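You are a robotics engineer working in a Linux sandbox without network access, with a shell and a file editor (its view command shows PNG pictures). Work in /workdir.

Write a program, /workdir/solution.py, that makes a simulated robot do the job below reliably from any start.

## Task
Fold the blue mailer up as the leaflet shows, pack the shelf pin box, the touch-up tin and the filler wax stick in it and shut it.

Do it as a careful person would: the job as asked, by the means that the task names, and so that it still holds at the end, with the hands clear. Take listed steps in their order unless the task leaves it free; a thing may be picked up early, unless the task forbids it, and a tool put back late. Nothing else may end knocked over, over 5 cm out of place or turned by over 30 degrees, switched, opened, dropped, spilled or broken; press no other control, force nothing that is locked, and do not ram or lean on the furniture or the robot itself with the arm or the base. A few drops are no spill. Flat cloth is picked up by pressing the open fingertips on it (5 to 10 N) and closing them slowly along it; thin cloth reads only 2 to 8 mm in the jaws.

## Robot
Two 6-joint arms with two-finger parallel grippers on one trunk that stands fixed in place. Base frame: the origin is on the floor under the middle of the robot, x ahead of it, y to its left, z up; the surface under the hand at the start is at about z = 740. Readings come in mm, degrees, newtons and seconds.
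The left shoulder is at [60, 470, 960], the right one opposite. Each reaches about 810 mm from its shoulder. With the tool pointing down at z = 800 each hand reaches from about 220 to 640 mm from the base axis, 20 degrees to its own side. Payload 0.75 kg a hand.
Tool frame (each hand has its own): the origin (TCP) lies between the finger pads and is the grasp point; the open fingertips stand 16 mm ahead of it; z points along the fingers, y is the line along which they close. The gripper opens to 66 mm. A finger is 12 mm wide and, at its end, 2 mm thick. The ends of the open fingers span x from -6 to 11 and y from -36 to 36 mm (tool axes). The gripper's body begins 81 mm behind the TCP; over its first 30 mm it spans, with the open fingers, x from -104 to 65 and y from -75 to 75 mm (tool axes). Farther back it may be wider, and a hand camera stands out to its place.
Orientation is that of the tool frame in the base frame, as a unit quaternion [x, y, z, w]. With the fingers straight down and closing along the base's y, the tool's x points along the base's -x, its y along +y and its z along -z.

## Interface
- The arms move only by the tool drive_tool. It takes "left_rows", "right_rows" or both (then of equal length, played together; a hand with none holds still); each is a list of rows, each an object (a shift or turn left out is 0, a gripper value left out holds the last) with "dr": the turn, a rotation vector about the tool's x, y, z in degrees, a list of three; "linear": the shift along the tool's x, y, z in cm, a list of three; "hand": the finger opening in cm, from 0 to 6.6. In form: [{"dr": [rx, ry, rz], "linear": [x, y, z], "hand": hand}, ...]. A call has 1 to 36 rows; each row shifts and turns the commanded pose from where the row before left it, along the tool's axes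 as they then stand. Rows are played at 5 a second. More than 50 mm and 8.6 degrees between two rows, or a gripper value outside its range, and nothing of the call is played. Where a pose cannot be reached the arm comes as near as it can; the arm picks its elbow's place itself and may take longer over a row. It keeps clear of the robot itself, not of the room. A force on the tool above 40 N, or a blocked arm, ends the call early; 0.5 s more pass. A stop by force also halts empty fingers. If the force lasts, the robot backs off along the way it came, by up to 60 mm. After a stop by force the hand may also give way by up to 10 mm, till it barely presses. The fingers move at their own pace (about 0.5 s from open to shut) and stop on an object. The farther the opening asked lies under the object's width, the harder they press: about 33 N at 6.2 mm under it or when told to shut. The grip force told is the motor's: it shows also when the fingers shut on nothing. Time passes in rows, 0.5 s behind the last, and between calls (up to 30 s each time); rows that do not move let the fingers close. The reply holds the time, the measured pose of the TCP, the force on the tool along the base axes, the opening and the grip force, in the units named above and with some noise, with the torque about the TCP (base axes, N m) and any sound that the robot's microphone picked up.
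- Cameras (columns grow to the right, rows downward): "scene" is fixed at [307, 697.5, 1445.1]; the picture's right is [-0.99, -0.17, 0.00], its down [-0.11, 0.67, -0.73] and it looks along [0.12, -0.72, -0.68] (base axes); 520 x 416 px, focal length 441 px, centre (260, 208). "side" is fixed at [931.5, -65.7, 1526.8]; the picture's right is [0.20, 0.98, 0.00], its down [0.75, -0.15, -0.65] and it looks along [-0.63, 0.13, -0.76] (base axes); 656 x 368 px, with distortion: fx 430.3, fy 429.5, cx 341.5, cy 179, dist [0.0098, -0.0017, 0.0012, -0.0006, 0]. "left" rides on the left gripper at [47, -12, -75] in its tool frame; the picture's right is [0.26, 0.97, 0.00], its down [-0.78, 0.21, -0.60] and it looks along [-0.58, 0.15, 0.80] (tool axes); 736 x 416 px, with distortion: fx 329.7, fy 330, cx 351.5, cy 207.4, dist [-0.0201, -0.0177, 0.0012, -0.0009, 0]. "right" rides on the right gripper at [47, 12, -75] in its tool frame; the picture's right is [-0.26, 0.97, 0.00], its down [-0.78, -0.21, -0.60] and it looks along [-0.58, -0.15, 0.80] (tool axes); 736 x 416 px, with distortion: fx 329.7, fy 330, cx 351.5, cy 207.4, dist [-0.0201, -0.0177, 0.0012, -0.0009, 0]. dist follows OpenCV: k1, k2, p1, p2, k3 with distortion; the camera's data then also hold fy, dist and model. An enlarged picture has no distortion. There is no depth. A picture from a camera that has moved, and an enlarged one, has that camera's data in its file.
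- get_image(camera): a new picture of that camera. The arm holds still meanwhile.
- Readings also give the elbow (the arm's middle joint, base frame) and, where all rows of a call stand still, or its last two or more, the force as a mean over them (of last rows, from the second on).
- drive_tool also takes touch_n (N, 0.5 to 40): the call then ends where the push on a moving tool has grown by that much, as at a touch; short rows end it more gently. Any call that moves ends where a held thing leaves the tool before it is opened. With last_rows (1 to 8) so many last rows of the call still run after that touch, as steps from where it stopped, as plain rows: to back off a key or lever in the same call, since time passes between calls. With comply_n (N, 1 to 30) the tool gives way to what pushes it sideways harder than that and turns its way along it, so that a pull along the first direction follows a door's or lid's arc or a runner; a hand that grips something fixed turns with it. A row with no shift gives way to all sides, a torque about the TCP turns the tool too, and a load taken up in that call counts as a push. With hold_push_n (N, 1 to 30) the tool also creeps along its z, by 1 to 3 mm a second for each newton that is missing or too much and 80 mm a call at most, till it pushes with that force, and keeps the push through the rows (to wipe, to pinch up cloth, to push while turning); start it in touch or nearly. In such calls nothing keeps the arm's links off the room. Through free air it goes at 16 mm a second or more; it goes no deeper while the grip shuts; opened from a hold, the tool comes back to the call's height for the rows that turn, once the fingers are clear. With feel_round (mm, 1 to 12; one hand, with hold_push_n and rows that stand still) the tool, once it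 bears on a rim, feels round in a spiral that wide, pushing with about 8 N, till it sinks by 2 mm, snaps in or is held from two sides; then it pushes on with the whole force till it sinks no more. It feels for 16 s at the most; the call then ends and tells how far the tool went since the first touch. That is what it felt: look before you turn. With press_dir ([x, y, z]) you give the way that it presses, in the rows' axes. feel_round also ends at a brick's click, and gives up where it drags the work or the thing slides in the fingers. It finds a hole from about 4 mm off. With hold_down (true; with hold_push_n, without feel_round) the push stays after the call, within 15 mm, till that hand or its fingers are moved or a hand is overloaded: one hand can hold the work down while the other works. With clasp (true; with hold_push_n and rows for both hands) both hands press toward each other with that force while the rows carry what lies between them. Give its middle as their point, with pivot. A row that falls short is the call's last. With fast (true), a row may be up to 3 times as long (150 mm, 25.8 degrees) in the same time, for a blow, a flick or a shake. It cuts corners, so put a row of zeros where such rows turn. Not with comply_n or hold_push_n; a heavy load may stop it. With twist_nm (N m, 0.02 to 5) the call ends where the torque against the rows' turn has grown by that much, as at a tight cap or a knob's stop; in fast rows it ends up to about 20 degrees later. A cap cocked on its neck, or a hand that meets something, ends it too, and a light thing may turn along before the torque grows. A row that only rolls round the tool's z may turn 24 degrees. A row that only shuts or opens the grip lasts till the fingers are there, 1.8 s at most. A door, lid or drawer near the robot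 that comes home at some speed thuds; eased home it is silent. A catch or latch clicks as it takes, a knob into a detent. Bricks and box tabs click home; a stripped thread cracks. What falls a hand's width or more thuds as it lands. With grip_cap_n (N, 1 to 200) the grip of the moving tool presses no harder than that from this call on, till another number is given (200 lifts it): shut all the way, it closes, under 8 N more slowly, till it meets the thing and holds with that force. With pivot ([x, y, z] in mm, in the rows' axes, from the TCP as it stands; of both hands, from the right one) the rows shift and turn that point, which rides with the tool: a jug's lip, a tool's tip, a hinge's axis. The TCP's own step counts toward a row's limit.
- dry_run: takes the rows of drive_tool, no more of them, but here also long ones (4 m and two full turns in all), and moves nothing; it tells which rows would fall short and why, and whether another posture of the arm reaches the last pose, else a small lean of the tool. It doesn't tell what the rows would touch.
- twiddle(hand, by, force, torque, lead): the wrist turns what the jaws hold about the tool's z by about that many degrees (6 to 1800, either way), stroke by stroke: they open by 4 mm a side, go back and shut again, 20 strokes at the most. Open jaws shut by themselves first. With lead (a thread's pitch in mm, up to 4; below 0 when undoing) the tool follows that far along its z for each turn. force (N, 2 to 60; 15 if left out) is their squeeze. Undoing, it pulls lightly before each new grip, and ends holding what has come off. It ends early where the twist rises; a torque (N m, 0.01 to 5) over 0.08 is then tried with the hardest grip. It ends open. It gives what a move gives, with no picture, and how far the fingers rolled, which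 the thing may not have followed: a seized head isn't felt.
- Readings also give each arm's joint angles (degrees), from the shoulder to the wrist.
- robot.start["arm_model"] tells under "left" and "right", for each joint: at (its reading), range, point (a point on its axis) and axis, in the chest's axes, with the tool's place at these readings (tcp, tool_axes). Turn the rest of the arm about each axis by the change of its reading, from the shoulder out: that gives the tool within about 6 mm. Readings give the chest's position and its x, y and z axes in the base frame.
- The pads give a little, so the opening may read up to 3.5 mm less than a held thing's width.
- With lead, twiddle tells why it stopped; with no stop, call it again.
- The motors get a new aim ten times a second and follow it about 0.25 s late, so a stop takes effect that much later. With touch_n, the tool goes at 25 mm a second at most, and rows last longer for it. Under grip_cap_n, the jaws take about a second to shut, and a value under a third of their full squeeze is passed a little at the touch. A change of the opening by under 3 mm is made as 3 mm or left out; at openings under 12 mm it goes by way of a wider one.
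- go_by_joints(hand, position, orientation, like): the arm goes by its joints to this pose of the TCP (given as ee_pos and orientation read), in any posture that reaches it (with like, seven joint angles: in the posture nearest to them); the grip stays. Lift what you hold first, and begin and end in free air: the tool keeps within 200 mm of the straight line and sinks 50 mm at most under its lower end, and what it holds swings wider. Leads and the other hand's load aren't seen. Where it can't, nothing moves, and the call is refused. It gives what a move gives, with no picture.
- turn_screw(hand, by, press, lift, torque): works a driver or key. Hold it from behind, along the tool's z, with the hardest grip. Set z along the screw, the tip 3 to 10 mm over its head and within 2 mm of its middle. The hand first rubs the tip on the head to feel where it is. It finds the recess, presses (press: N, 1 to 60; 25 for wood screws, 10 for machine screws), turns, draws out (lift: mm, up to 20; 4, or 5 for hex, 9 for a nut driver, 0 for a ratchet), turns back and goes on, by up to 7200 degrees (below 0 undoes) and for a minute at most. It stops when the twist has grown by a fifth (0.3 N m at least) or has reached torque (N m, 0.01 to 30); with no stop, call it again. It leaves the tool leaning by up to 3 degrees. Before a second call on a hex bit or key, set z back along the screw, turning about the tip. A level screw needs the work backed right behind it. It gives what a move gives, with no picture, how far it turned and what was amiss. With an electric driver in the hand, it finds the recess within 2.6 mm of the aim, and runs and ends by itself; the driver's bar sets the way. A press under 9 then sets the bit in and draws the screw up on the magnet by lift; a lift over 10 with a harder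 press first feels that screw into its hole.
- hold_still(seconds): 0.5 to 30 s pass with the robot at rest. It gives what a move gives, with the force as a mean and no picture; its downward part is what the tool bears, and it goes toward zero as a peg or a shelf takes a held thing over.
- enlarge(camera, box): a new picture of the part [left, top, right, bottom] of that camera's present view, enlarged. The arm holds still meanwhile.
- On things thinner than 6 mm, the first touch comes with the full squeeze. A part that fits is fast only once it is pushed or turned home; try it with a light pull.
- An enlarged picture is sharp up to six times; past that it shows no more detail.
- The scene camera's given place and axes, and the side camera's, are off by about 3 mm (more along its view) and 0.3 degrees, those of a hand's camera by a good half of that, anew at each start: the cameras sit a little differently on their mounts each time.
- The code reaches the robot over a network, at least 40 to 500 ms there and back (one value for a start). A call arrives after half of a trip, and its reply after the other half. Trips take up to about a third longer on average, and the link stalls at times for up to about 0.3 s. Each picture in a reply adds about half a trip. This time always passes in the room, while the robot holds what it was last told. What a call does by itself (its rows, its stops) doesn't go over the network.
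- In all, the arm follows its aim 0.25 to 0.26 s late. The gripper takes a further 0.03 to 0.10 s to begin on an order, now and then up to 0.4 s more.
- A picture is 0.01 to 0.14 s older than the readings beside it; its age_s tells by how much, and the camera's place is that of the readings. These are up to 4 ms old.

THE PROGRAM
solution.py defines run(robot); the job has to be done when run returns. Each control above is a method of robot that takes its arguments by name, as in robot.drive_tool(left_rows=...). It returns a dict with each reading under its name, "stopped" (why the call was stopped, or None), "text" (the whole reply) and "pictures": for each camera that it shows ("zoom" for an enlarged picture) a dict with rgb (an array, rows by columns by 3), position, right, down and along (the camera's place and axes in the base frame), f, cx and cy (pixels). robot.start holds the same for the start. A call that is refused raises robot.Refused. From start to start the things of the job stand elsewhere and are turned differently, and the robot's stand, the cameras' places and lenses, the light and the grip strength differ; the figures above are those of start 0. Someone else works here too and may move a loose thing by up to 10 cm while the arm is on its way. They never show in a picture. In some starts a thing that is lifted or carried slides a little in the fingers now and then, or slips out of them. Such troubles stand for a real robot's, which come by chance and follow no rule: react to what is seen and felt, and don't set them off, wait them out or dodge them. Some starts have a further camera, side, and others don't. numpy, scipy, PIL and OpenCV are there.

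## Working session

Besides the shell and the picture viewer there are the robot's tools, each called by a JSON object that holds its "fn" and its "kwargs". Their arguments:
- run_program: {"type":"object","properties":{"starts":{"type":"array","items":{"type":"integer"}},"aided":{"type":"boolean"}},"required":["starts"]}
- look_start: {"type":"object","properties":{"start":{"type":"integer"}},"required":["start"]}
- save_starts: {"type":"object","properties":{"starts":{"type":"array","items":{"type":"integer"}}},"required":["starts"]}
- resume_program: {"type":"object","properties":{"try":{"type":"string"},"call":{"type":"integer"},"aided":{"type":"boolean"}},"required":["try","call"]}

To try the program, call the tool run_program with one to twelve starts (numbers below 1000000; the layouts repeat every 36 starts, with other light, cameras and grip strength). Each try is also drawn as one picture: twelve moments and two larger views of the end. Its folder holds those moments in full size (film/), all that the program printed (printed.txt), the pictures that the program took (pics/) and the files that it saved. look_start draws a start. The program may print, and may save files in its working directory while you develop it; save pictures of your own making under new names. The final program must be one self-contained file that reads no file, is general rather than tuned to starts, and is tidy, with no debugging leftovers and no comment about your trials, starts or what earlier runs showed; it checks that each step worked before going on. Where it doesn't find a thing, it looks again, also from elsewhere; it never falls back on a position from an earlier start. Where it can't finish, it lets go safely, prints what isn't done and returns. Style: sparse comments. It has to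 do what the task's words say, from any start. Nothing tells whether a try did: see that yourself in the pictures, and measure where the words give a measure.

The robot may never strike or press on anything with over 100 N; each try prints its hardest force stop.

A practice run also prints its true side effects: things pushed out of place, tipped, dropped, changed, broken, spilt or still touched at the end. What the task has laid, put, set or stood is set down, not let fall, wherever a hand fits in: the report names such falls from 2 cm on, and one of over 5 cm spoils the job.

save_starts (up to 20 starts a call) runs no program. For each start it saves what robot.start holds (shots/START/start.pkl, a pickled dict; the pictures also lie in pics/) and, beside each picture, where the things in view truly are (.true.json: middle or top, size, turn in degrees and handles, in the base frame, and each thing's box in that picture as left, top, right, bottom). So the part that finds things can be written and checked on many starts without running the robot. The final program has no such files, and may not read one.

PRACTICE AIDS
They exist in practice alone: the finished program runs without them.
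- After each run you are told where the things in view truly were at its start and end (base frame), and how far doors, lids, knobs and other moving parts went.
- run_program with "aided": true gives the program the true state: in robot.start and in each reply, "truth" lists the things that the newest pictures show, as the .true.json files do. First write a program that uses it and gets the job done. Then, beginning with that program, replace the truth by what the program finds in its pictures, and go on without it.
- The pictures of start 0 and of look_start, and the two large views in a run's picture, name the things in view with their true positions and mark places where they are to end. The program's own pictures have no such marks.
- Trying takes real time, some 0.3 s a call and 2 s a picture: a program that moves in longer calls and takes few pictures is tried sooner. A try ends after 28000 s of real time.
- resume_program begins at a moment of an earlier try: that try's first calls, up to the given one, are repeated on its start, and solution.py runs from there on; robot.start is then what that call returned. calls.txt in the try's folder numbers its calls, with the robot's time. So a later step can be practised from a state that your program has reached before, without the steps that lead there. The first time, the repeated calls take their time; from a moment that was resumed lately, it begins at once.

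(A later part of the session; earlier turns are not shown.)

View /workdir/runs/089_start111/film.png

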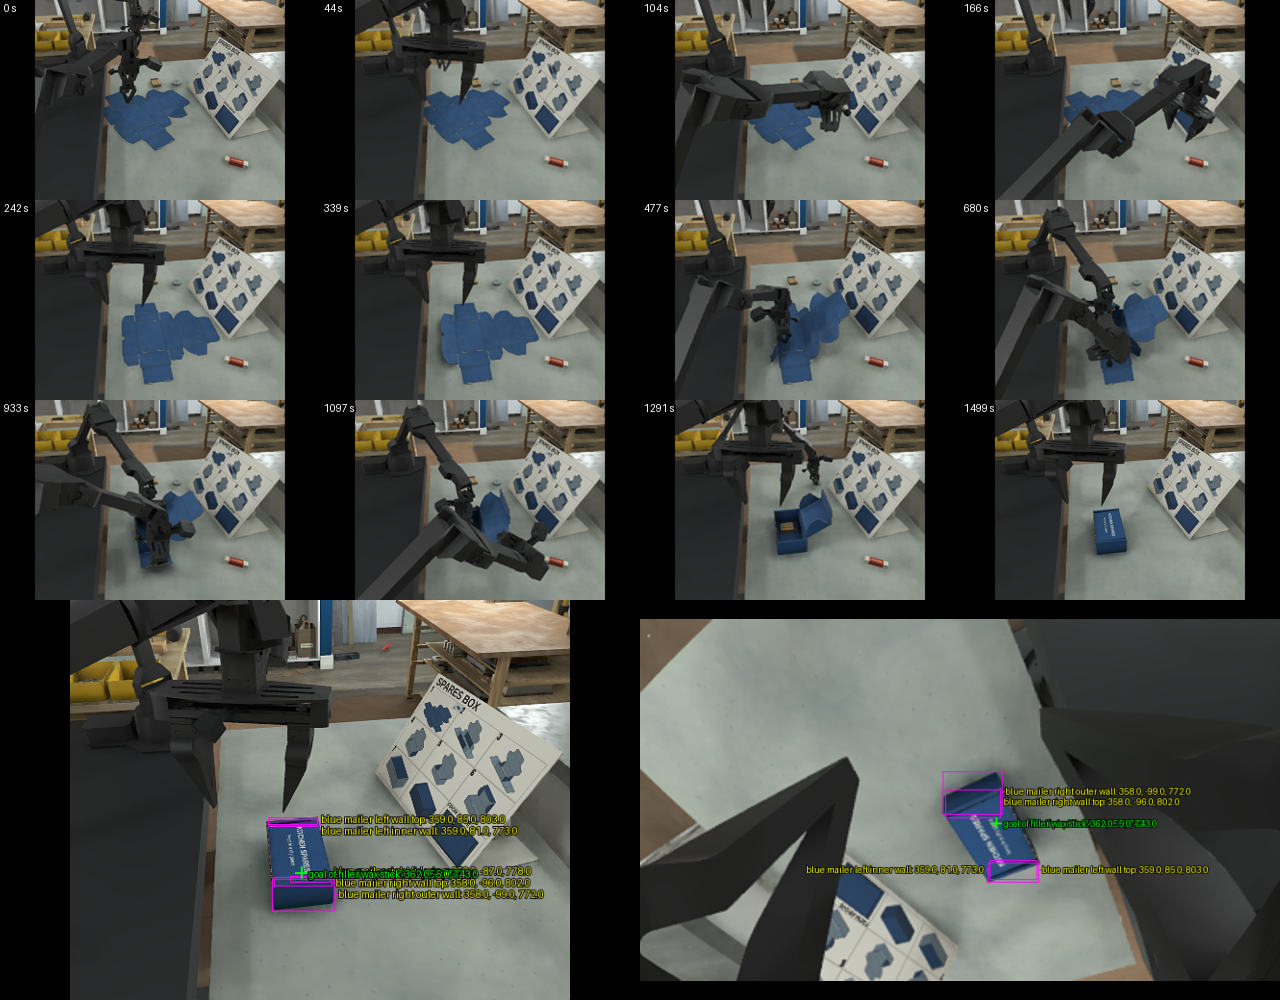

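{"fn": "run_program", "kwargs": {"starts": [131,76,77,78,79,81]}}

```text
start 131: the program ran to its end; ended at 1454 s after 568 calls; force stops 0; side effects: none; picture: runs/090_start131/film.png
truly, at the start (base frame, mm): blue mailer middle [332.0, 17.0, 741.0], turned -96.0 degrees; shelf pin box middle [304.0, 397.0, 749.0], turned -69.0 degrees; blue mailer inside top [336.0, 16.0, 743.0], turned -96.0 degrees; touch-up tin middle [423.0, 319.0, 749.0], turned -62.0 degrees; filler wax stick middle [426.0, -258.0, 748.0], turned -56.0 degrees; blue mailer back wall middle [416.0, 8.0, 741.0], turned to -0.0 degrees (shut 90.0, open 0.0); blue mailer right outer wall middle [319.0, -106.0, 741.0], turned to -0.0 degrees (shut 90.0, open 0.0); blue mailer right back ear middle [402.0, -105.0, 741.0], turned to 0.0 degrees (shut 90.0, open 0.0); blue mailer right wall top middle [315.0, -140.0, 741.0], turned to 0.0 degrees (shut 90.0, open 0.0); blue mailer front wall middle [248.0, 26.0, 741.0], turned to 0.0 degrees (shut 90.0, open 0.0); blue mailer right front ear middle [237.0, -87.0, 741.0], turned to -0.0 degrees (shut 90.0, open 0.0); blue mailer left inner wall middle [352.0, 207.0, 741.0], turned to 0.0 degrees (shut 90.0, open 0.0); blue mailer right inner wall middle [311.0, -173.0, 741.0], turned to 0.0 degrees (shut 90.0, open 0.0); blue mailer lid middle [498.0, -1.0, 741.0], turned to -0.0 degrees (shut 90.0, open 0.0); blue mailer right lid wing middle [488.0, -105.0, 741.0], turned to 0.0 degrees (shut 90.0, open 0.0); blue mailer left wall top middle [349.0, 174.0, 741.0], turned to 0.0 degrees (shut 90.0, open 0.0)
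truly, at the end (base frame, mm): blue mailer middle [356.0, 6.0, 741.0], turned -89.0 degrees; shelf pin box middle [358.0, 45.0, 752.0], turned -178.0 degrees; blue mailer inside top [360.0, 6.0, 743.0], turned -89.0 degrees; touch-up tin middle [358.0, -40.0, 752.0], turned -134.0 degrees; filler wax stick middle [357.0, 4.0, 751.0], turned 2.0 degrees; blue mailer left wall top middle [354.0, 96.0, 802.0], turned to 93.6 degrees (shut 90.0, open 0.0); blue mailer right wall top middle [359.0, -84.0, 802.0], turned to 93.1 degrees (shut 90.0, open 0.0); blue mailer left front ear middle [324.0, 95.0, 771.0], turned to 89.5 degrees (shut 90.0, open 0.0); blue mailer left outer wall middle [354.0, 100.0, 772.0], turned to 89.6 degrees (shut 90.0, open 0.0); blue mailer right front ear middle [328.0, -85.0, 771.0], turned to 89.7 degrees (shut 90.0, open 0.0); blue mailer left lid wing middle [356.0, 87.0, 778.0], turned to 92.6 degrees (shut 90.0, open 0.0); blue mailer right outer wall middle [359.0, -87.0, 772.0], turned to 89.6 degrees (shut 90.0, open 0.0); blue mailer left inner wall middle [354.0, 92.0, 772.0], turned to 85.8 degrees (shut 90.0, open 0.0); blue mailer right lid wing middle [359.0, -74.0, 778.0], turned to 94.4 degrees (shut 90.0, open 0.0); blue mailer right inner wall middle [358.0, -80.0, 772.0], turned to 86.2 degrees (shut 90.0, open 0.0); blue mailer left back ear middle [384.0, 97.0, 770.0], turned to 89.5 degrees (shut 90.0, open 0.0)
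truly, parts that move: blue mailer back wall turns from 90 (shut) to 0 (open) degrees: -0 at the start, -0 to 155.7 on the way, 91.1 at the end; blue mailer right outer wall turns from 90 (shut) to 0 (open) degrees: -0 at the start, -0 to 90.4 on the way, 89.6 at the end; blue mailer right back ear turns from 90 (shut) to 0 (open) degrees: 0 at the start, -28.1 to 144.1 on the way, 89.5 at the end; blue mailer right wall top turns from 90 (shut) to 0 (open) degrees: 0 at the start, 0 to 99 on the way, 93.1 at the end; blue mailer front wall turns from 90 (shut) to 0 (open) degrees: 0 at the start, 0 to 154.8 on the way, 89.3 at the end; blue mailer right front ear turns from 90 (shut) to 0 (open) degrees: -0 at the start, -58.3 to 162.2 on the way, 89.7 at the end; blue mailer left inner wall turns from 90 (shut) to 0 (open) degrees: 0 at the start, 0 to 110.1 on the way, 85.8 at the end; blue mailer right inner wall turns from 90 (shut) to 0 (open) degrees: 0 at the start, -0.1 to 107.9 on the way, 86.2 at the end
Trouble: the touch-up tin is not in the fingers

start 76: the program ran to its end; ended at 1463 s after 605 calls; force stops 0; side effects: none; picture: runs/090_start76/film.png
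truly, at the start (base frame, mm): blue mailer middle [379.0, 103.0, 741.0], turned -68.0 degrees; shelf pin box middle [404.0, 366.0, 749.0], turned -74.0 degrees; blue mailer inside top [383.0, 105.0, 743.0], turned -68.0 degrees; touch-up tin middle [622.0, 330.0, 749.0], turned -76.0 degrees; filler wax stick middle [465.0, -165.0, 748.0], turned -4.0 degrees; blue mailer right front ear middle [344.0, -33.0, 741.0], turned to -0.0 degrees (shut 90.0, open 0.0); blue mailer front wall middle [301.0, 72.0, 741.0], turned to 0.0 degrees (shut 90.0, open 0.0); blue mailer right outer wall middle [425.0, -12.0, 741.0], turned to -0.0 degrees (shut 90.0, open 0.0); blue mailer right wall top middle [438.0, -43.0, 741.0], turned to 0.0 degrees (shut 90.0, open 0.0); blue mailer left front ear middle [259.0, 178.0, 741.0], turned to -0.0 degrees (shut 90.0, open 0.0); blue mailer right inner wall middle [450.0, -74.0, 741.0], turned to 0.0 degrees (shut 90.0, open 0.0); blue mailer left inner wall middle [308.0, 280.0, 741.0], turned to 0.0 degrees (shut 90.0, open 0.0); blue mailer left back ear middle [414.0, 240.0, 741.0], turned to 0.0 degrees (shut 90.0, open 0.0); blue mailer left lid wing middle [496.0, 262.0, 741.0], turned to 0.0 degrees (shut 90.0, open 0.0); blue mailer left wall top middle [320.0, 249.0, 741.0], turned to 0.0 degrees (shut 90.0, open 0.0); blue mailer right back ear middle [498.0, 29.0, 741.0], turned to 0.0 degrees (shut 90.0, open 0.0)
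truly, at the end (base frame, mm): blue mailer middle [360.0, 0.0, 741.0], turned -90.0 degrees; shelf pin box middle [366.0, 38.0, 752.0], turned 180.0 degrees; blue mailer inside top [364.0, 0.0, 743.0], turned -90.0 degrees; touch-up tin middle [364.0, -43.0, 752.0], turned -149.0 degrees; filler wax stick middle [363.0, -5.0, 751.0], turned 0.0 degrees; blue mailer right wall top middle [360.0, -90.0, 802.0], turned to 92.8 degrees (shut 90.0, open 0.0); blue mailer left wall top middle [360.0, 90.0, 803.0], turned to 89.0 degrees (shut 90.0, open 0.0); blue mailer right front ear middle [329.0, -90.0, 771.0], turned to 89.7 degrees (shut 90.0, open 0.0); blue mailer right outer wall middle [360.0, -94.0, 772.0], turned to 89.6 degrees (shut 90.0, open 0.0); blue mailer left front ear middle [329.0, 90.0, 771.0], turned to 89.5 degrees (shut 90.0, open 0.0); blue mailer right lid wing middle [361.0, -81.0, 778.0], turned to 91.7 degrees (shut 90.0, open 0.0); blue mailer left outer wall middle [360.0, 93.0, 772.0], turned to 89.5 degrees (shut 90.0, open 0.0); blue mailer left lid wing middle [361.0, 81.0, 778.0], turned to 91.8 degrees (shut 90.0, open 0.0); blue mailer right inner wall middle [360.0, -87.0, 772.0], turned to 86.5 degrees (shut 90.0, open 0.0); blue mailer left inner wall middle [360.0, 86.0, 773.0], turned to 90.4 degrees (shut 90.0, open 0.0); blue mailer right back ear middle [389.0, -90.0, 770.0], turned to 89.5 degrees (shut 90.0, open 0.0)
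truly, parts that move: blue mailer right front ear turns from 90 (shut) to 0 (open) degrees: -0 at the start, -56.5 to 164.5 on the way, 89.7 at the end; blue mailer front wall turns from 90 (shut) to 0 (open) degrees: 0 at the start, 0 to 154.3 on the way, 89.3 at the end; blue mailer right outer wall turns from 90 (shut) to 0 (open) degrees: -0 at the start, -0 to 90.5 on the way, 89.6 at the end; blue mailer right wall top turns from 90 (shut) to 0 (open) degrees: 0 at the start, 0 to 98.7 on the way, 92.8 at the end; blue mailer left front ear turns from 90 (shut) to 0 (open) degrees: -0 at the start, -56.5 to 160.1 on the way, 89.5 at the end; blue mailer right inner wall turns from 90 (shut) to 0 (open) degrees: 0 at the start, 0 to 108 on the way, 86.5 at the end; blue mailer left inner wall turns from 90 (shut) to 0 (open) degrees: 0 at the start, 0 to 110.6 on the way, 90.4 at the end; blue mailer left back ear turns from 90 (shut) to 0 (open) degrees: 0 at the start, -66.7 to 158 on the way, 89.5 at the end

start 77: the program ran to its end; ended at 1314 s after 552 calls; force stops 0; side effects: none; picture: runs/090_start77/film.png
truly, at the start (base frame, mm): blue mailer middle [355.0, 107.0, 741.0], turned -57.0 degrees; shelf pin box middle [365.0, 408.0, 749.0], turned -88.0 degrees; blue mailer inside top [359.0, 109.0, 743.0], turned -57.0 degrees; touch-up tin middle [451.0, 435.0, 749.0], turned -79.0 degrees; filler wax stick middle [568.0, -214.0, 748.0], turned -48.0 degrees; blue mailer right front ear middle [349.0, -34.0, 741.0], turned to -0.0 degrees (shut 90.0, open 0.0); blue mailer right outer wall middle [424.0, 3.0, 741.0], turned to -0.0 degrees (shut 90.0, open 0.0); blue mailer front wall middle [285.0, 60.0, 741.0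], turned to 0.0 degrees (shut 90.0, open 0.0); blue mailer right wall top middle [442.0, -25.0, 741.0], turned to 0.0 degrees (shut 90.0, open 0.0); blue mailer right inner wall middle [461.0, -53.0, 741.0], turned to 0.0 degrees (shut 90.0, open 0.0); blue mailer right back ear middle [487.0, 58.0, 741.0], turned to 0.0 degrees (shut 90.0, open 0.0); blue mailer back wall middle [426.0, 154.0, 741.0], turned to -0.0 degrees (shut 90.0, open 0.0); blue mailer left back ear middle [362.0, 247.0, 741.0], turned to 0.0 degrees (shut 90.0, open 0.0); blue mailer left lid wing middle [438.0, 286.0, 741.0], turned to 0.0 degrees (shut 90.0, open 0.0); blue mailer left front ear middle [223.0, 156.0, 741.0], turned to -0.0 degrees (shut 90.0, open 0.0); blue mailer left inner wall middle [250.0, 266.0, 741.0], turned to 0.0 degrees (shut 90.0, open 0.0)
truly, at the end (base frame, mm): blue mailer middle [357.0, 7.0, 741.0], turned -90.0 degrees; shelf pin box middle [357.0, 49.0, 752.0], turned -179.0 degrees; blue mailer inside top [361.0, 7.0, 743.0], turned -90.0 degrees; touch-up tin middle [358.0, -29.0, 752.0], turned -165.0 degrees; filler wax stick middle [364.0, 11.0, 751.0], turned -2.0 degrees; blue mailer left wall top middle [357.0, 98.0, 803.0], turned to 90.1 degrees (shut 90.0, open 0.0); blue mailer right wall top middle [358.0, -83.0, 802.0], turned to 93.4 degrees (shut 90.0, open 0.0); blue mailer left front ear middle [326.0, 97.0, 771.0], turned to 89.5 degrees (shut 90.0, open 0.0); blue mailer left outer wall middle [357.0, 101.0, 772.0], turned to 89.5 degrees (shut 90.0, open 0.0); blue mailer left lid wing middle [358.0, 88.0, 778.0], turned to 93.6 degrees (shut 90.0, open 0.0); blue mailer right front ear middle [328.0, -83.0, 771.0], turned to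 89.9 degrees (shut 90.0, open 0.0); blue mailer left inner wall middle [357.0, 94.0, 773.0], turned to 89.2 degrees (shut 90.0, open 0.0); blue mailer right outer wall middle [358.0, -86.0, 772.0], turned to 89.6 degrees (shut 90.0, open 0.0); blue mailer right lid wing middle [359.0, -73.0, 778.0], turned to 93.1 degrees (shut 90.0, open 0.0); blue mailer right inner wall middle [358.0, -79.0, 772.0], turned to 85.9 degrees (shut 90.0, open 0.0); blue mailer left back ear middle [386.0, 98.0, 770.0], turned to 89.5 degrees (shut 90.0, open 0.0)
truly, parts that move: blue mailer right front ear turns from 90 (shut) to 0 (open) degrees: -0 at the start, -65.2 to 170.8 on the way, 89.9 at the end; blue mailer right outer wall turns from 90 (shut) to 0 (open) degrees: -0 at the start, -0 to 90.7 on the way, 89.6 at the end; blue mailer front wall turns from 90 (shut) to 0 (open) degrees: 0 at the start, 0 to 157 on the way, 89.3 at the end; blue mailer right wall top turns from 90 (shut) to 0 (open) degrees: 0 at the start, -0.1 to 98.7 on the way, 93.4 at the end; blue mailer right inner wall turns from 90 (shut) to 0 (open) degrees: 0 at the start, 0 to 108.4 on the way, 85.9 at the end; blue mailer right back ear turns from 90 (shut) to 0 (open) degrees: 0 at the start, -41.7 to 155.8 on the way, 89.7 at the end; blue mailer back wall turns from 90 (shut) to 0 (open) degrees: -0 at the start, -0 to 157.2 on the way, 91 at the end; blue mailer left back ear turns from 90 (shut) to 0 (open) degrees: 0 at the start, -59.6 to 147.1 on the way, 89.5 at the end

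start 78: the program ran to its end; ended at 512 s after 340 calls; force stops 0; side effects: none; picture: runs/090_start78/film.png
truly, at the start (base frame, mm): blue mailer middle [336.0, 65.0, 741.0], turned -99.0 degrees; shelf pin box middle [313.0, 374.0, 749.0], turned -55.0 degrees; blue mailer inside top [340.0, 64.0, 743.0], turned -99.0 degrees; touch-up tin middle [561.0, 285.0, 749.0], turned -98.0 degrees; filler wax stick middle [417.0, -232.0, 748.0], turned 9.0 degrees; blue mailer left inner wall middle [368.0, 253.0, 741.0], turned to 0.0 degrees (shut 90.0, open 0.0); blue mailer left wall top middle [362.0, 220.0, 741.0], turned to 0.0 degrees (shut 90.0, open 0.0); blue mailer left back ear middle [437.0, 163.0, 741.0], turned to 0.0 degrees (shut 90.0, open 0.0); blue mailer left outer wall middle [357.0, 187.0, 741.0], turned to -0.0 degrees (shut 90.0, open 0.0); blue mailer right outer wall middle [316.0, -58.0, 741.0], turned to -0.0 degrees (shut 90.0, open 0.0); blue mailer right wall top middle [311.0, -91.0, 741.0], turned to 0.0 degrees (shut 90.0, open 0.0); blue mailer right front ear middle [236.0, -34.0, 741.0], turned to -0.0 degrees (shut 90.0, open 0.0); blue mailer left lid wing middle [519.0, 140.0, 741.0], turned to 0.0 degrees (shut 90.0, open 0.0); blue mailer right inner wall middle [305.0, -124.0, 741.0], turned to 0.0 degrees (shut 90.0, open 0.0); blue mailer right back ear middle [400.0, -61.0, 741.0], turned to 0.0 degrees (shut 90.0, open 0.0); blue mailer left front ear middle [273.0, 190.0, 741.0], turned to -0.0 degrees (shut 90.0, open 0.0)
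truly, at the end (base frame, mm): blue mailer middle [336.0, 65.0, 741.0], turned -99.0 degrees; shelf pin box middle [427.0, 416.0, 749.0], turned -57.0 degrees; blue mailer inside top [340.0, 64.0, 743.0], turned -99.0 degrees; touch-up tin middle [341.0, 485.0, 749.0], turned -98.0 degrees; filler wax stick middle [417.0, -232.0, 748.0], turned 9.0 degrees; blue mailer left inner wall middle [368.0, 253.0, 741.0], turned to 0.0 degrees (shut 90.0, open 0.0); blue mailer left front ear middle [273.0, 190.0, 741.0], turned to -0.0 degrees (shut 90.0, open 0.0); blue mailer left wall top middle [362.0, 220.0, 741.0], turned to 0.0 degrees (shut 90.0, open 0.0); blue mailer left outer wall middle [357.0, 187.0, 741.0], turned to -0.0 degrees (shut 90.0, open 0.0); blue mailer right inner wall middle [305.0, -124.0, 741.0], turned to 0.0 degrees (shut 90.0, open 0.0); blue mailer left back ear middle [437.0, 163.0, 741.0], turned to 0.0 degrees (shut 90.0, open 0.0)
truly, parts that move: blue mailer left inner wall turns from 90 (shut) to 0 (open) degrees: 0 at the start, 0 to 0 on the way, 0 at the end; blue mailer left wall top turns from 90 (shut) to 0 (open) degrees: 0 at the start, 0 to 0 on the way, 0 at the end; blue mailer left back ear turns from 90 (shut) to 0 (open) degrees: 0 at the start, 0 to 0 on the way, 0 at the end; blue mailer left outer wall turns from 90 (shut) to 0 (open) degrees: -0 at the start, -0 to -0 on the way, -0 at the end; blue mailer right outer wall turns from 90 (shut) to 0 (open) degrees: -0 at the start, -0 to -0 on the way, -0 at the end; blue mailer right wall top turns from 90 (shut) to 0 (open) degrees: 0 at the start, 0 to 0 on the way, 0 at the end; blue mailer right front ear turns from 90 (shut) to 0 (open) degrees: -0 at the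 start, -0 to -0 on the way, -0 at the end; blue mailer left lid wing turns from 90 (shut) to 0 (open) degrees: 0 at the start, 0 to 0 on the way, 0 at the end
Trouble: stopped in row 7 (left hand): the held thing left the tool; the commanded pose is now the measured one
Trouble: the touch-up tin is not found
Trouble: the touch-up tin is not found
Trouble: the touch-up tin is not found
Trouble: the touch-up tin is not found
Trouble: the touch-up tin is not found
Trouble: the touch-up tin is not found
Not done: making room, folding up the front wall, folding up the back wall, folding in the left ears, folding in the right ears, locking the left side wall, locking the right side wall, bending the tuck, bending the right wing, bending the left wing, packing the shelf pin box, packing the touch-up tin, packing the filler wax stick, checking that the things lie clear of the flaps, shutting the lid

start 79: the program ran to its end; ended at 1784 s after 621 calls; force stops 0; side effects: none; picture: runs/090_start79/film.png
truly, at the start (base frame, mm): blue mailer middle [367.0, 38.0, 741.0], turned -122.0 degrees; shelf pin box middle [310.0, 360.0, 749.0], turned -59.0 degrees; blue mailer inside top [370.0, 36.0, 743.0], turned -122.0 degrees; touch-up tin middle [424.0, 390.0, 749.0], turned -99.0 degrees; filler wax stick middle [446.0, -242.0, 748.0], turned 19.0 degrees; blue mailer left front ear middle [355.0, 179.0, 741.0], turned to -0.0 degrees (shut 90.0, open 0.0); blue mailer right outer wall middle [302.0, -67.0, 741.0], turned to -0.0 degrees (shut 90.0, open 0.0); blue mailer right front ear middle [236.0, -15.0, 741.0], turned to -0.0 degrees (shut 90.0, open 0.0); blue mailer right wall top middle [284.0, -96.0, 741.0], turned to 0.0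 degrees (shut 90.0, open 0.0); blue mailer left wall top middle [449.0, 173.0, 741.0], turned to 0.0 degrees (shut 90.0, open 0.0); blue mailer left inner wall middle [467.0, 201.0, 741.0], turned to 0.0 degrees (shut 90.0, open 0.0); blue mailer right inner wall middle [267.0, -125.0, 741.0], turned to 0.0 degrees (shut 90.0, open 0.0); blue mailer left outer wall middle [432.0, 144.0, 741.0], turned to -0.0 degrees (shut 90.0, open 0.0); blue mailer front wall middle [295.0, 82.0, 741.0], turned to 0.0 degrees (shut 90.0, open 0.0); blue mailer right back ear middle [378.0, -102.0, 741.0], turned to 0.0 degrees (shut 90.0, open 0.0); blue mailer back wall middle [439.0, -6.0, 741.0], turned to -0.0 degrees (shut 90.0, open 0.0)
truly, at the end (base frame, mm): blue mailer middle [359.0, 5.0, 741.0], turned -88.0 degrees; shelf pin box middle [360.0, 43.0, 752.0], turned -178.0 degrees; blue mailer inside top [363.0, 5.0, 743.0], turned -88.0 degrees; touch-up tin middle [362.0, -44.0, 752.0], turned -174.0 degrees; filler wax stick middle [364.0, 1.0, 751.0], turned -178.0 degrees; blue mailer left wall top middle [355.0, 95.0, 803.0], turned to 89.9 degrees (shut 90.0, open 0.0); blue mailer right wall top middle [362.0, -86.0, 802.0], turned to 93.1 degrees (shut 90.0, open 0.0); blue mailer left front ear middle [325.0, 94.0, 771.0], turned to 89.5 degrees (shut 90.0, open 0.0); blue mailer left outer wall middle [355.0, 98.0, 772.0], turned to 89.5 degrees (shut 90.0, open 0.0); blue mailer right front ear middle [331.0, -86.0, 771.0], turned to 90.0 degrees (shut 90.0, open 0.0); blue mailer left lid wing middle [357.0, 86.0, 778.0], turned to 92.0 degrees (shut 90.0, open 0.0); blue mailer right outer wall middle [362.0, -89.0, 772.0], turned to 89.6 degrees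 (shut 90.0, open 0.0); blue mailer left inner wall middle [355.0, 91.0, 773.0], turned to 89.4 degrees (shut 90.0, open 0.0); blue mailer right lid wing middle [363.0, -76.0, 778.0], turned to 93.7 degrees (shut 90.0, open 0.0); blue mailer right inner wall middle [362.0, -82.0, 772.0], turned to 86.2 degrees (shut 90.0, open 0.0); blue mailer left back ear middle [385.0, 96.0, 770.0], turned to 89.5 degrees (shut 90.0, open 0.0)
truly, parts that move: blue mailer left front ear turns from 90 (shut) to 0 (open) degrees: -0 at the start, -64.8 to 164.1 on the way, 89.5 at the end; blue mailer right outer wall turns from 90 (shut) to 0 (open) degrees: -0 at the start, -0 to 90.7 on the way, 89.6 at the end; blue mailer right front ear turns from 90 (shut) to 0 (open) degrees: -0 at the start, -64.8 to 171.9 on the way, 90 at the end; blue mailer right wall top turns from 90 (shut) to 0 (open) degrees: 0 at the start, 0 to 98.8 on the way, 93.1 at the end; blue mailer left wall top turns from 90 (shut) to 0 (open) degrees: 0 at the start, 0 to 99.1 on the way, 89.9 at the end; blue mailer left inner wall turns from 90 (shut) to 0 (open) degrees: 0 at the start, 0 to 109.5 on the way, 89.4 at the end; blue mailer right inner wall turns from 90 (shut) to 0 (open) degrees: 0 at the start, 0 to 108.3 on the way, 86.2 at the end; blue mailer left outer wall turns from 90 (shut) to 0 (open) degrees: -0 at the start, -0 to 90.4 on the way, 89.5 at the end
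Trouble: the filler wax stick is not in the fingers

start 81: the program ran to its end; ended at 1840 s after 713 calls; force stops 0; side effects: none; picture: runs/090_start81/film.png
truly, at the start (base frame, mm): blue mailer middle [339.0, 70.0, 741.0], turned -78.0 degrees; shelf pin box middle [377.0, 418.0, 749.0], turned -87.0 degrees; blue mailer inside top [343.0, 71.0, 743.0], turned -78.0 degrees; touch-up tin middle [466.0, 309.0, 749.0], turned -69.0 degrees; filler wax stick middle [566.0, -223.0, 748.0], turned -56.0 degrees; blue mailer left wall top middle [306.0, 225.0, 741.0], turned to 0.0 degrees (shut 90.0, open 0.0); blue mailer left inner wall middle [299.0, 257.0, 741.0], turned to 0.0 degrees (shut 90.0, open 0.0); blue mailer left outer wall middle [313.0, 192.0, 741.0], turned to -0.0 degrees (shut 90.0, open 0.0); blue mailer left back ear middle [396.0, 199.0, 741.0], turned to 0.0 degrees (shut 90.0, open 0.0); blue mailer left front ear middle [234.0, 164.0, 741.0], turned to -0.0 degrees (shut 90.0, open 0.0); blue mailer right front ear middle [282.0, -58.0, 741.0], turned to -0.0 degrees (shut 90.0, open 0.0); blue mailer front wall middle [257.0, 53.0, 741.0], turned to 0.0 degrees (shut 90.0, open 0.0); blue mailer left lid wing middle [481.0, 208.0, 741.0], turned to 0.0 degrees (shut 90.0, open 0.0); blue mailer right outer wall middle [365.0, -51.0, 741.0], turned to -0.0 degrees (shut 90.0, open 0.0); blue mailer right wall top middle [372.0, -84.0, 741.0], turned to 0.0 degrees (shut 90.0, open 0.0); blue mailer back wall middle [422.0, 88.0, 741.0], turned to -0.0 degrees (shut 90.0, open 0.0)
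truly, at the end (base frame, mm): blue mailer middle [359.0, 12.0, 741.0], turned -90.0 degrees; shelf pin box middle [362.0, 51.0, 752.0], turned -180.0 degrees; blue mailer inside top [363.0, 12.0, 743.0], turned -90.0 degrees; touch-up tin middle [360.0, -35.0, 752.0], turned -135.0 degrees; filler wax stick middle [363.0, 9.0, 751.0], turned 0.0 degrees; blue mailer left wall top middle [359.0, 103.0, 802.0], turned to 91.7 degrees (shut 90.0, open 0.0); blue mailer right wall top middle [359.0, -78.0, 802.0], turned to 92.9 degrees (shut 90.0, open 0.0); blue mailer left front ear middle [329.0, 102.0, 771.0], turned to 89.5 degrees (shut 90.0, open 0.0); blue mailer left outer wall middle [359.0, 106.0, 772.0], turned to 89.6 degrees (shut 90.0, open 0.0); blue mailer left lid wing middle [360.0, 93.0, 778.0], turned to 92.6 degrees (shut 90.0, open 0.0); blue mailer right front ear middle [329.0, -78.0, 771.0], turned to 89.7 degrees (shut 90.0, open 0.0); blue mailer left inner wall middle [359.0, 99.0, 772.0], turned to 87.6 degrees (shut 90.0, open 0.0); blue mailer right outer wall middle [359.0, -81.0, 772.0], turned to 89.6 degrees (shut 90.0, open 0.0); blue mailer right lid wing middle [360.0, -68.0, 778.0], turned to 93.0 degrees (shut 90.0, open 0.0); blue mailer right inner wall middle [359.0, -74.0, 772.0], turned to 86.4 degrees (shut 90.0, open 0.0); blue mailer left back ear middle [389.0, 102.0, 770.0], turned to 89.5 degrees (shut 90.0, open 0.0)
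truly, parts that move: blue mailer left wall top turns from 90 (shut) to 0 (open) degrees: 0 at the start, -1.7 to 98.4 on the way, 91.7 at the end; blue mailer left inner wall turns from 90 (shut) to 0 (open) degrees: 0 at the start, -0.3 to 109.5 on the way, 87.6 at the end; blue mailer left outer wall turns from 90 (shut) to 0 (open) degrees: -0 at the start, -0 to 90.5 on the way, 89.6 at the end; blue mailer left back ear turns from 90 (shut) to 0 (open) degrees: 0 at the start, -67.4 to 160.5 on the way, 89.5 at the end; blue mailer left front ear turns from 90 (shut) to 0 (open) degrees: -0 at the start, -55.4 to 158.4 on the way, 89.5 at the end; blue mailer right front ear turns from 90 (shut) to 0 (open) degrees: -0 at the start, -55.4 to 165.4 on the way, 89.7 at the end; blue mailer front wall turns from 90 (shut) to 0 (open) degrees: 0 at the start, 0 to 154 on the way, 89.2 at the end; blue mailer left lid wing turns from 90 (shut) to 0 (open) degrees: 0 at the start, 0 to 155 on the way, 92.6 at the end
Trouble: the filler wax stick does not lie still
Trouble: the filler wax stick does not lie still
Trouble: the filler wax stick does not lie still
Trouble: the filler wax stick does not lie still
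Trouble: the side wall is not in the fingers
```

```bash
cd /workdir; ls runs/090_start78 runs/090_start78/pics | head -30; ls runs/090_start78/pics | wc -l; grep -n -i "stopped\|left the" runs/090_start78/calls.txt | head; sed -n 1,5p runs/090_start78/calls.txt
```

```text
runs/090_start78:
calls.txt
film
film.png
pics
printed.txt
solution.py

runs/090_start78/pics:
000_left.json
000_left.png
000_right.json
000_right.png
000_scene.json
000_scene.png
000_side.json
000_side.png
004_scene.json
004_scene.png
005_right.json
005_right.png
006_left.json
006_left.png
007_side.json
007_side.png
008_zoom.json
008_zoom.png
009_zoom.json
009_zoom.png
011_left.json
390
1 0.9 s go_by_joints
2 1.8 s go_by_joints
3 4.7 s drive_tool
4 4.9 s get_image
5 5.2 s get_image
```

View /workdir/runs/090_start78/film.png

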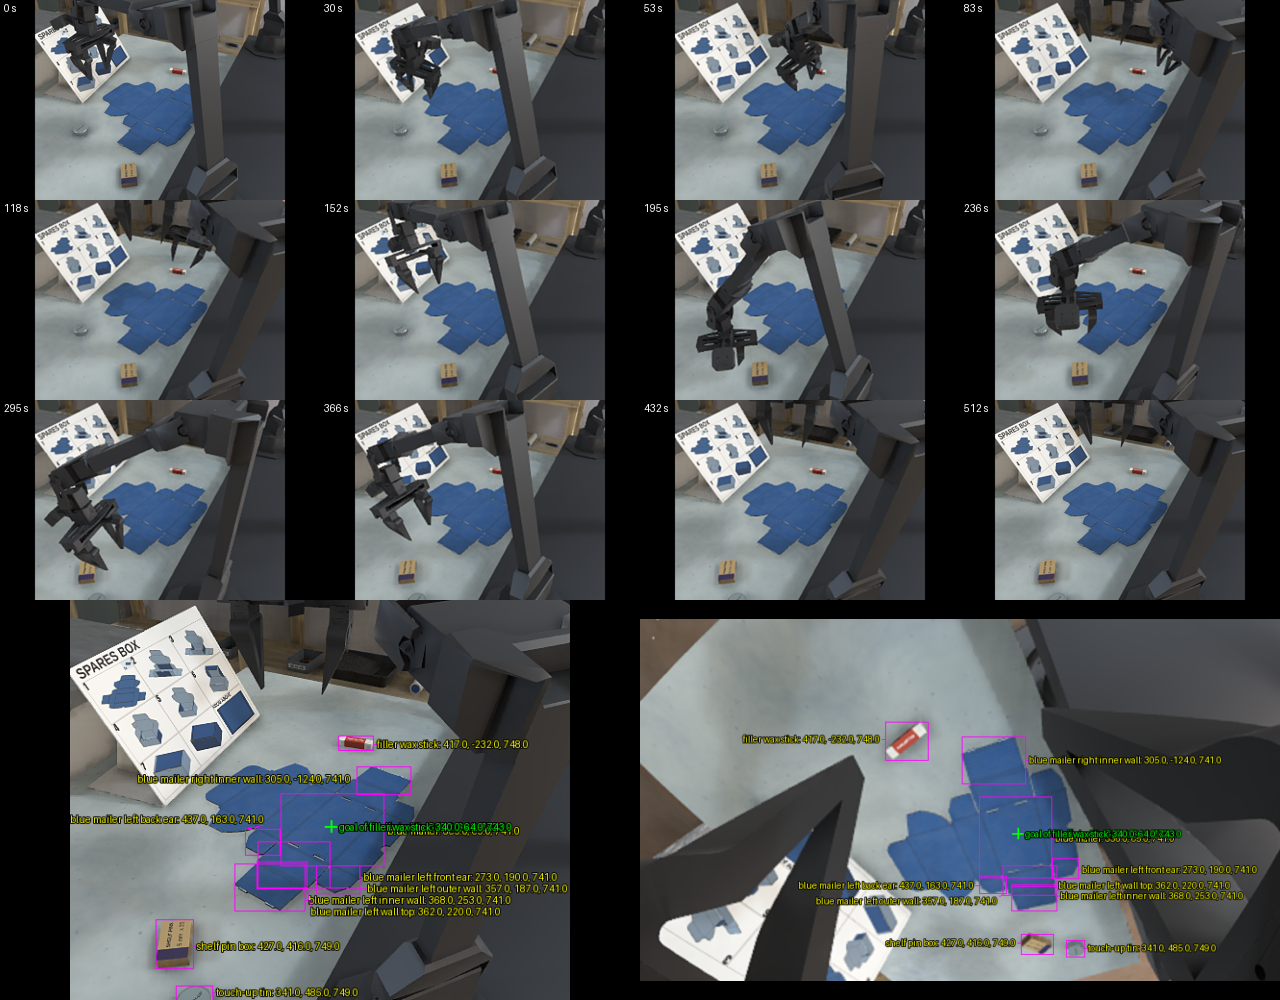

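```bash
cd /workdir; awk '{printf "%s:%s:%s ", $1,$2,substr($4,1,5)}' runs/090_start78/calls.txt | fold -w 200 | sed -n 4,16p; ls runs/090_start78/pics | grep png | tr '\n' ' ' | cut -c1-2200; cat dev/iv.py
```

```text
45:122.8:drive 46:123.0:get_i 47:131.3:drive 48:133.0:drive 49:133.2:get_i 50:141.5:drive 51:147.1:drive 52:147.2:enlar 53:147.5:enlar 54:147.8:enlar 55:148.1:enlar 56:152.0:drive 57:152.1:get_i 58:15
3.0:enlar 59:155.9:drive 60:156.1:get_i 61:159.0:drive 62:159.2:get_i 63:161.3:drive 64:161.6:get_i 65:165.0:drive 66:167.9:drive 67:168.0:get_i 68:170.2:drive 69:170.4:get_i 70:173.4:drive 71:176.4:d
rive 72:176.5:get_i 73:182.6:drive 74:184.1:drive 75:184.3:get_i 76:186.6:drive 77:188.1:drive 78:191.8:drive 79:194.6:drive 80:195.5:go_by 81:196.4:go_by 82:198.1:hold_ 83:201.8:drive 84:202.7:go_by 
85:208.9:drive 86:209.0:enlar 87:209.3:enlar 88:209.6:enlar 89:209.9:enlar 90:213.8:drive 91:213.9:get_i 92:217.9:drive 93:218.1:get_i 94:221.4:drive 95:223.8:drive 96:224.0:get_i 97:226.9:drive 98:22
9.8:drive 99:230.0:get_i 100:236.0:drive 101:237.5:drive 102:237.7:get_i 103:240.0:drive 104:241.5:drive 105:245.2:drive 106:247.1:drive 107:247.3:get_i 108:248.9:drive 109:250.8:drive 110:252.1:drive
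 111:254.2:drive 112:259.1:drive 113:259.3:get_i 114:263.1:drive 115:266.0:drive 116:266.1:get_i 117:268.2:drive 118:269.7:drive 119:269.9:get_i 120:271.7:drive 121:273.0:drive 122:276.5:drive 123:280
.0:drive 124:280.2:get_i 125:281.4:drive 126:283.3:drive 127:284.6:drive 128:286.6:drive 129:288.8:drive 130:288.9:get_i 131:291.4:drive 132:291.6:get_i 133:294.1:drive 134:294.2:get_i 135:294.6:enlar
 136:295.0:enlar 137:297.1:drive 138:297.3:get_i 139:297.7:enlar 140:298.1:enlar 141:300.9:drive 142:301.0:get_i 143:301.5:enlar 144:301.9:enlar 145:304.0:drive 146:304.1:get_i 147:304.5:enlar 148:304
.9:enlar 149:307.6:drive 150:310.1:drive 151:310.3:get_i 152:310.7:enlar 153:311.1:enlar 154:313.7:drive 155:313.9:get_i 156:314.3:enlar 157:314.7:enlar 158:318.4:drive 159:319.4:go_by 160:322.2:drive
 161:322.4:enlar 162:322.8:enlar 163:323.0:enlar 164:323.5:enlar 165:327.6:drive 166:327.8:get_i 167:330.3:drive 168:330.5:get_i 169:333.0:drive 170:333.2:get_i 171:333.6:enlar 172:333.9:enlar 173:336
.1:drive 174:336.3:get_i 175:336.7:enlar 176:337.2:enlar 177:340.0:drive 178:340.1:get_i 179:340.5:enlar 180:340.9:enlar 181:343.0:drive 182:343.1:get_i 183:343.5:enlar 184:343.9:enlar 185:346.6:drive
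 186:349.2:drive 187:349.4:get_i 188:349.8:enlar 189:350.2:enlar 190:352.7:drive 191:352.9:get_i 192:353.3:enlar 193:353.6:enlar 194:357.5:drive 195:358.4:go_by 196:361.3:drive 197:361.5:enlar 198:361
.7:enlar 199:362.0:enlar 200:362.3:enlar 201:366.4:drive 202:366.6:get_i 203:369.2:drive 204:369.4:get_i 205:369.8:enlar 206:370.2:enlar 207:372.5:drive 208:372.7:get_i 209:373.1:enlar 210:373.5:enlar
000_left.png 000_right.png 000_scene.png 000_side.png 004_scene.png 005_right.png 006_left.png 007_side.png 008_zoom.png 009_zoom.png 011_left.png 014_left.png 018_left.png 022_left.png 025_left.png 028_left.png 031_left.png 035_left.png 041_right.png 044_right.png 047_right.png 049_right.png 052_right.png 056_right.png 060_right.png 064_right.png 068_zoom.png 069_zoom.png 070_zoom.png 071_zoom.png 074_left.png 075_zoom.png 077_left.png 079_left.png 082_left.png 085_right.png 088_right.png 091_left.png 095_left.png 108_zoom.png 109_zoom.png 110_zoom.png 111_zoom.png 113_left.png 115_left.png 119_right.png 122_left.png 126_left.png 131_left.png 138_left.png 142_left.png 145_left.png 151_left.png 157_left.png 159_left.png 161_left.png 162_zoom.png 163_zoom.png 166_left.png 167_zoom.png 168_zoom.png 170_left.png 171_zoom.png 172_zoom.png 174_left.png 175_zoom.png 176_zoom.png 179_right.png 180_zoom.png 182_zoom.png 184_right.png 185_zoom.png 186_zoom.png 190_zoom.png 191_zoom.png 192_zoom.png 193_zoom.png 196_left.png 198_left.png 200_left.png 201_zoom.png 202_zoom.png 204_left.png 205_zoom.png 206_zoom.png 208_left.png 209_zoom.png 210_zoom.png 212_left.png 213_zoom.png 214_zoom.png 218_right.png 219_zoom.png 220_zoom.png 222_right.png 223_zoom.png 224_zoom.png 228_zoom.png 229_zoom.png 230_zoom.png 231_zoom.png 234_left.png 236_left.png 237_zoom.png 238_zoom.png 240_left.png 241_zoom.png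 242_zoom.png 244_left.png 245_zoom.png 246_zoom.png 248_left.png 249_zoom.png 250_zoom.png 253_right.png 255_zoom.png 256_zoom.png 258_right.png 259_zoom.png 260_zoom.png 264_zoom.png 265_zoom.png 266_zoom.png 267_zoom.png 269_left.png 271_left.png 274_left.png 275_zoom.png 276_zoom.png 278_left.png 279_zoom.png 280_zoom.png 282_left.png 283_zoom.png 284_zoom.png 286_left.png 287_zoom.png 288_zoom.png 291_right.png 292_zoom.png 293_zoom.png 295_right.png 296_zoom.png 297_zoom.png 302_zoom.png 303_zoom.png 304_zoom.png 305_zoom.png 307_left.png 309_left.png 310_zoom.png 311_zoom.png 313_left.png 314_zoom.png 315_zoom.png 317_left.png 318_zoom.png 319_zoom.png 321_left.png 322_zoom.png 323_zoom.png 327_right.png 328_zoom.png 329_zoom.png 331_right.png 332_zoom.png 333_zoom.png 337_
import sys,glob; sys.path.insert(0,'/workdir/dev')
from dv import *
fs=sorted(f for p in sys.argv[1].split(',') for f in glob.glob('/workdir/runs/'+p)); cols=int(sys.argv[2]); w=int(sys.argv[3]); ims=[]
for f in fs:
    d=pickle.load(open(f,'rb'))
    for v in d['views']:
        im=v['rgb'].copy(); e=cv2.morphologyEx(v['hidden'],cv2.MORPH_GRADIENT,np.ones((2,2),np.uint8))>0; im[e]=(255,255,0)
        im=cv2.resize(im,(w,int(w*im.shape[0]/im.shape[1])),interpolation=cv2.INTER_AREA); cv2.putText(im,f.split('runs/')[1][:-4],(3,12),0,0.4,(255,255,0)); ims.append(im)
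h=max(i.shape[0] for i in ims); W=np.zeros((h*((len(ims)+cols-1)//cols),cols*w,3),np.uint8)
for k,i in enumerate(ims): W[k//cols*h:k//cols*h+i.shape[0],k%cols*w:k%cols*w+w]=i
Image.fromarray(W).save('/tmp/a.png'); print(len(ims),W.shape)
```

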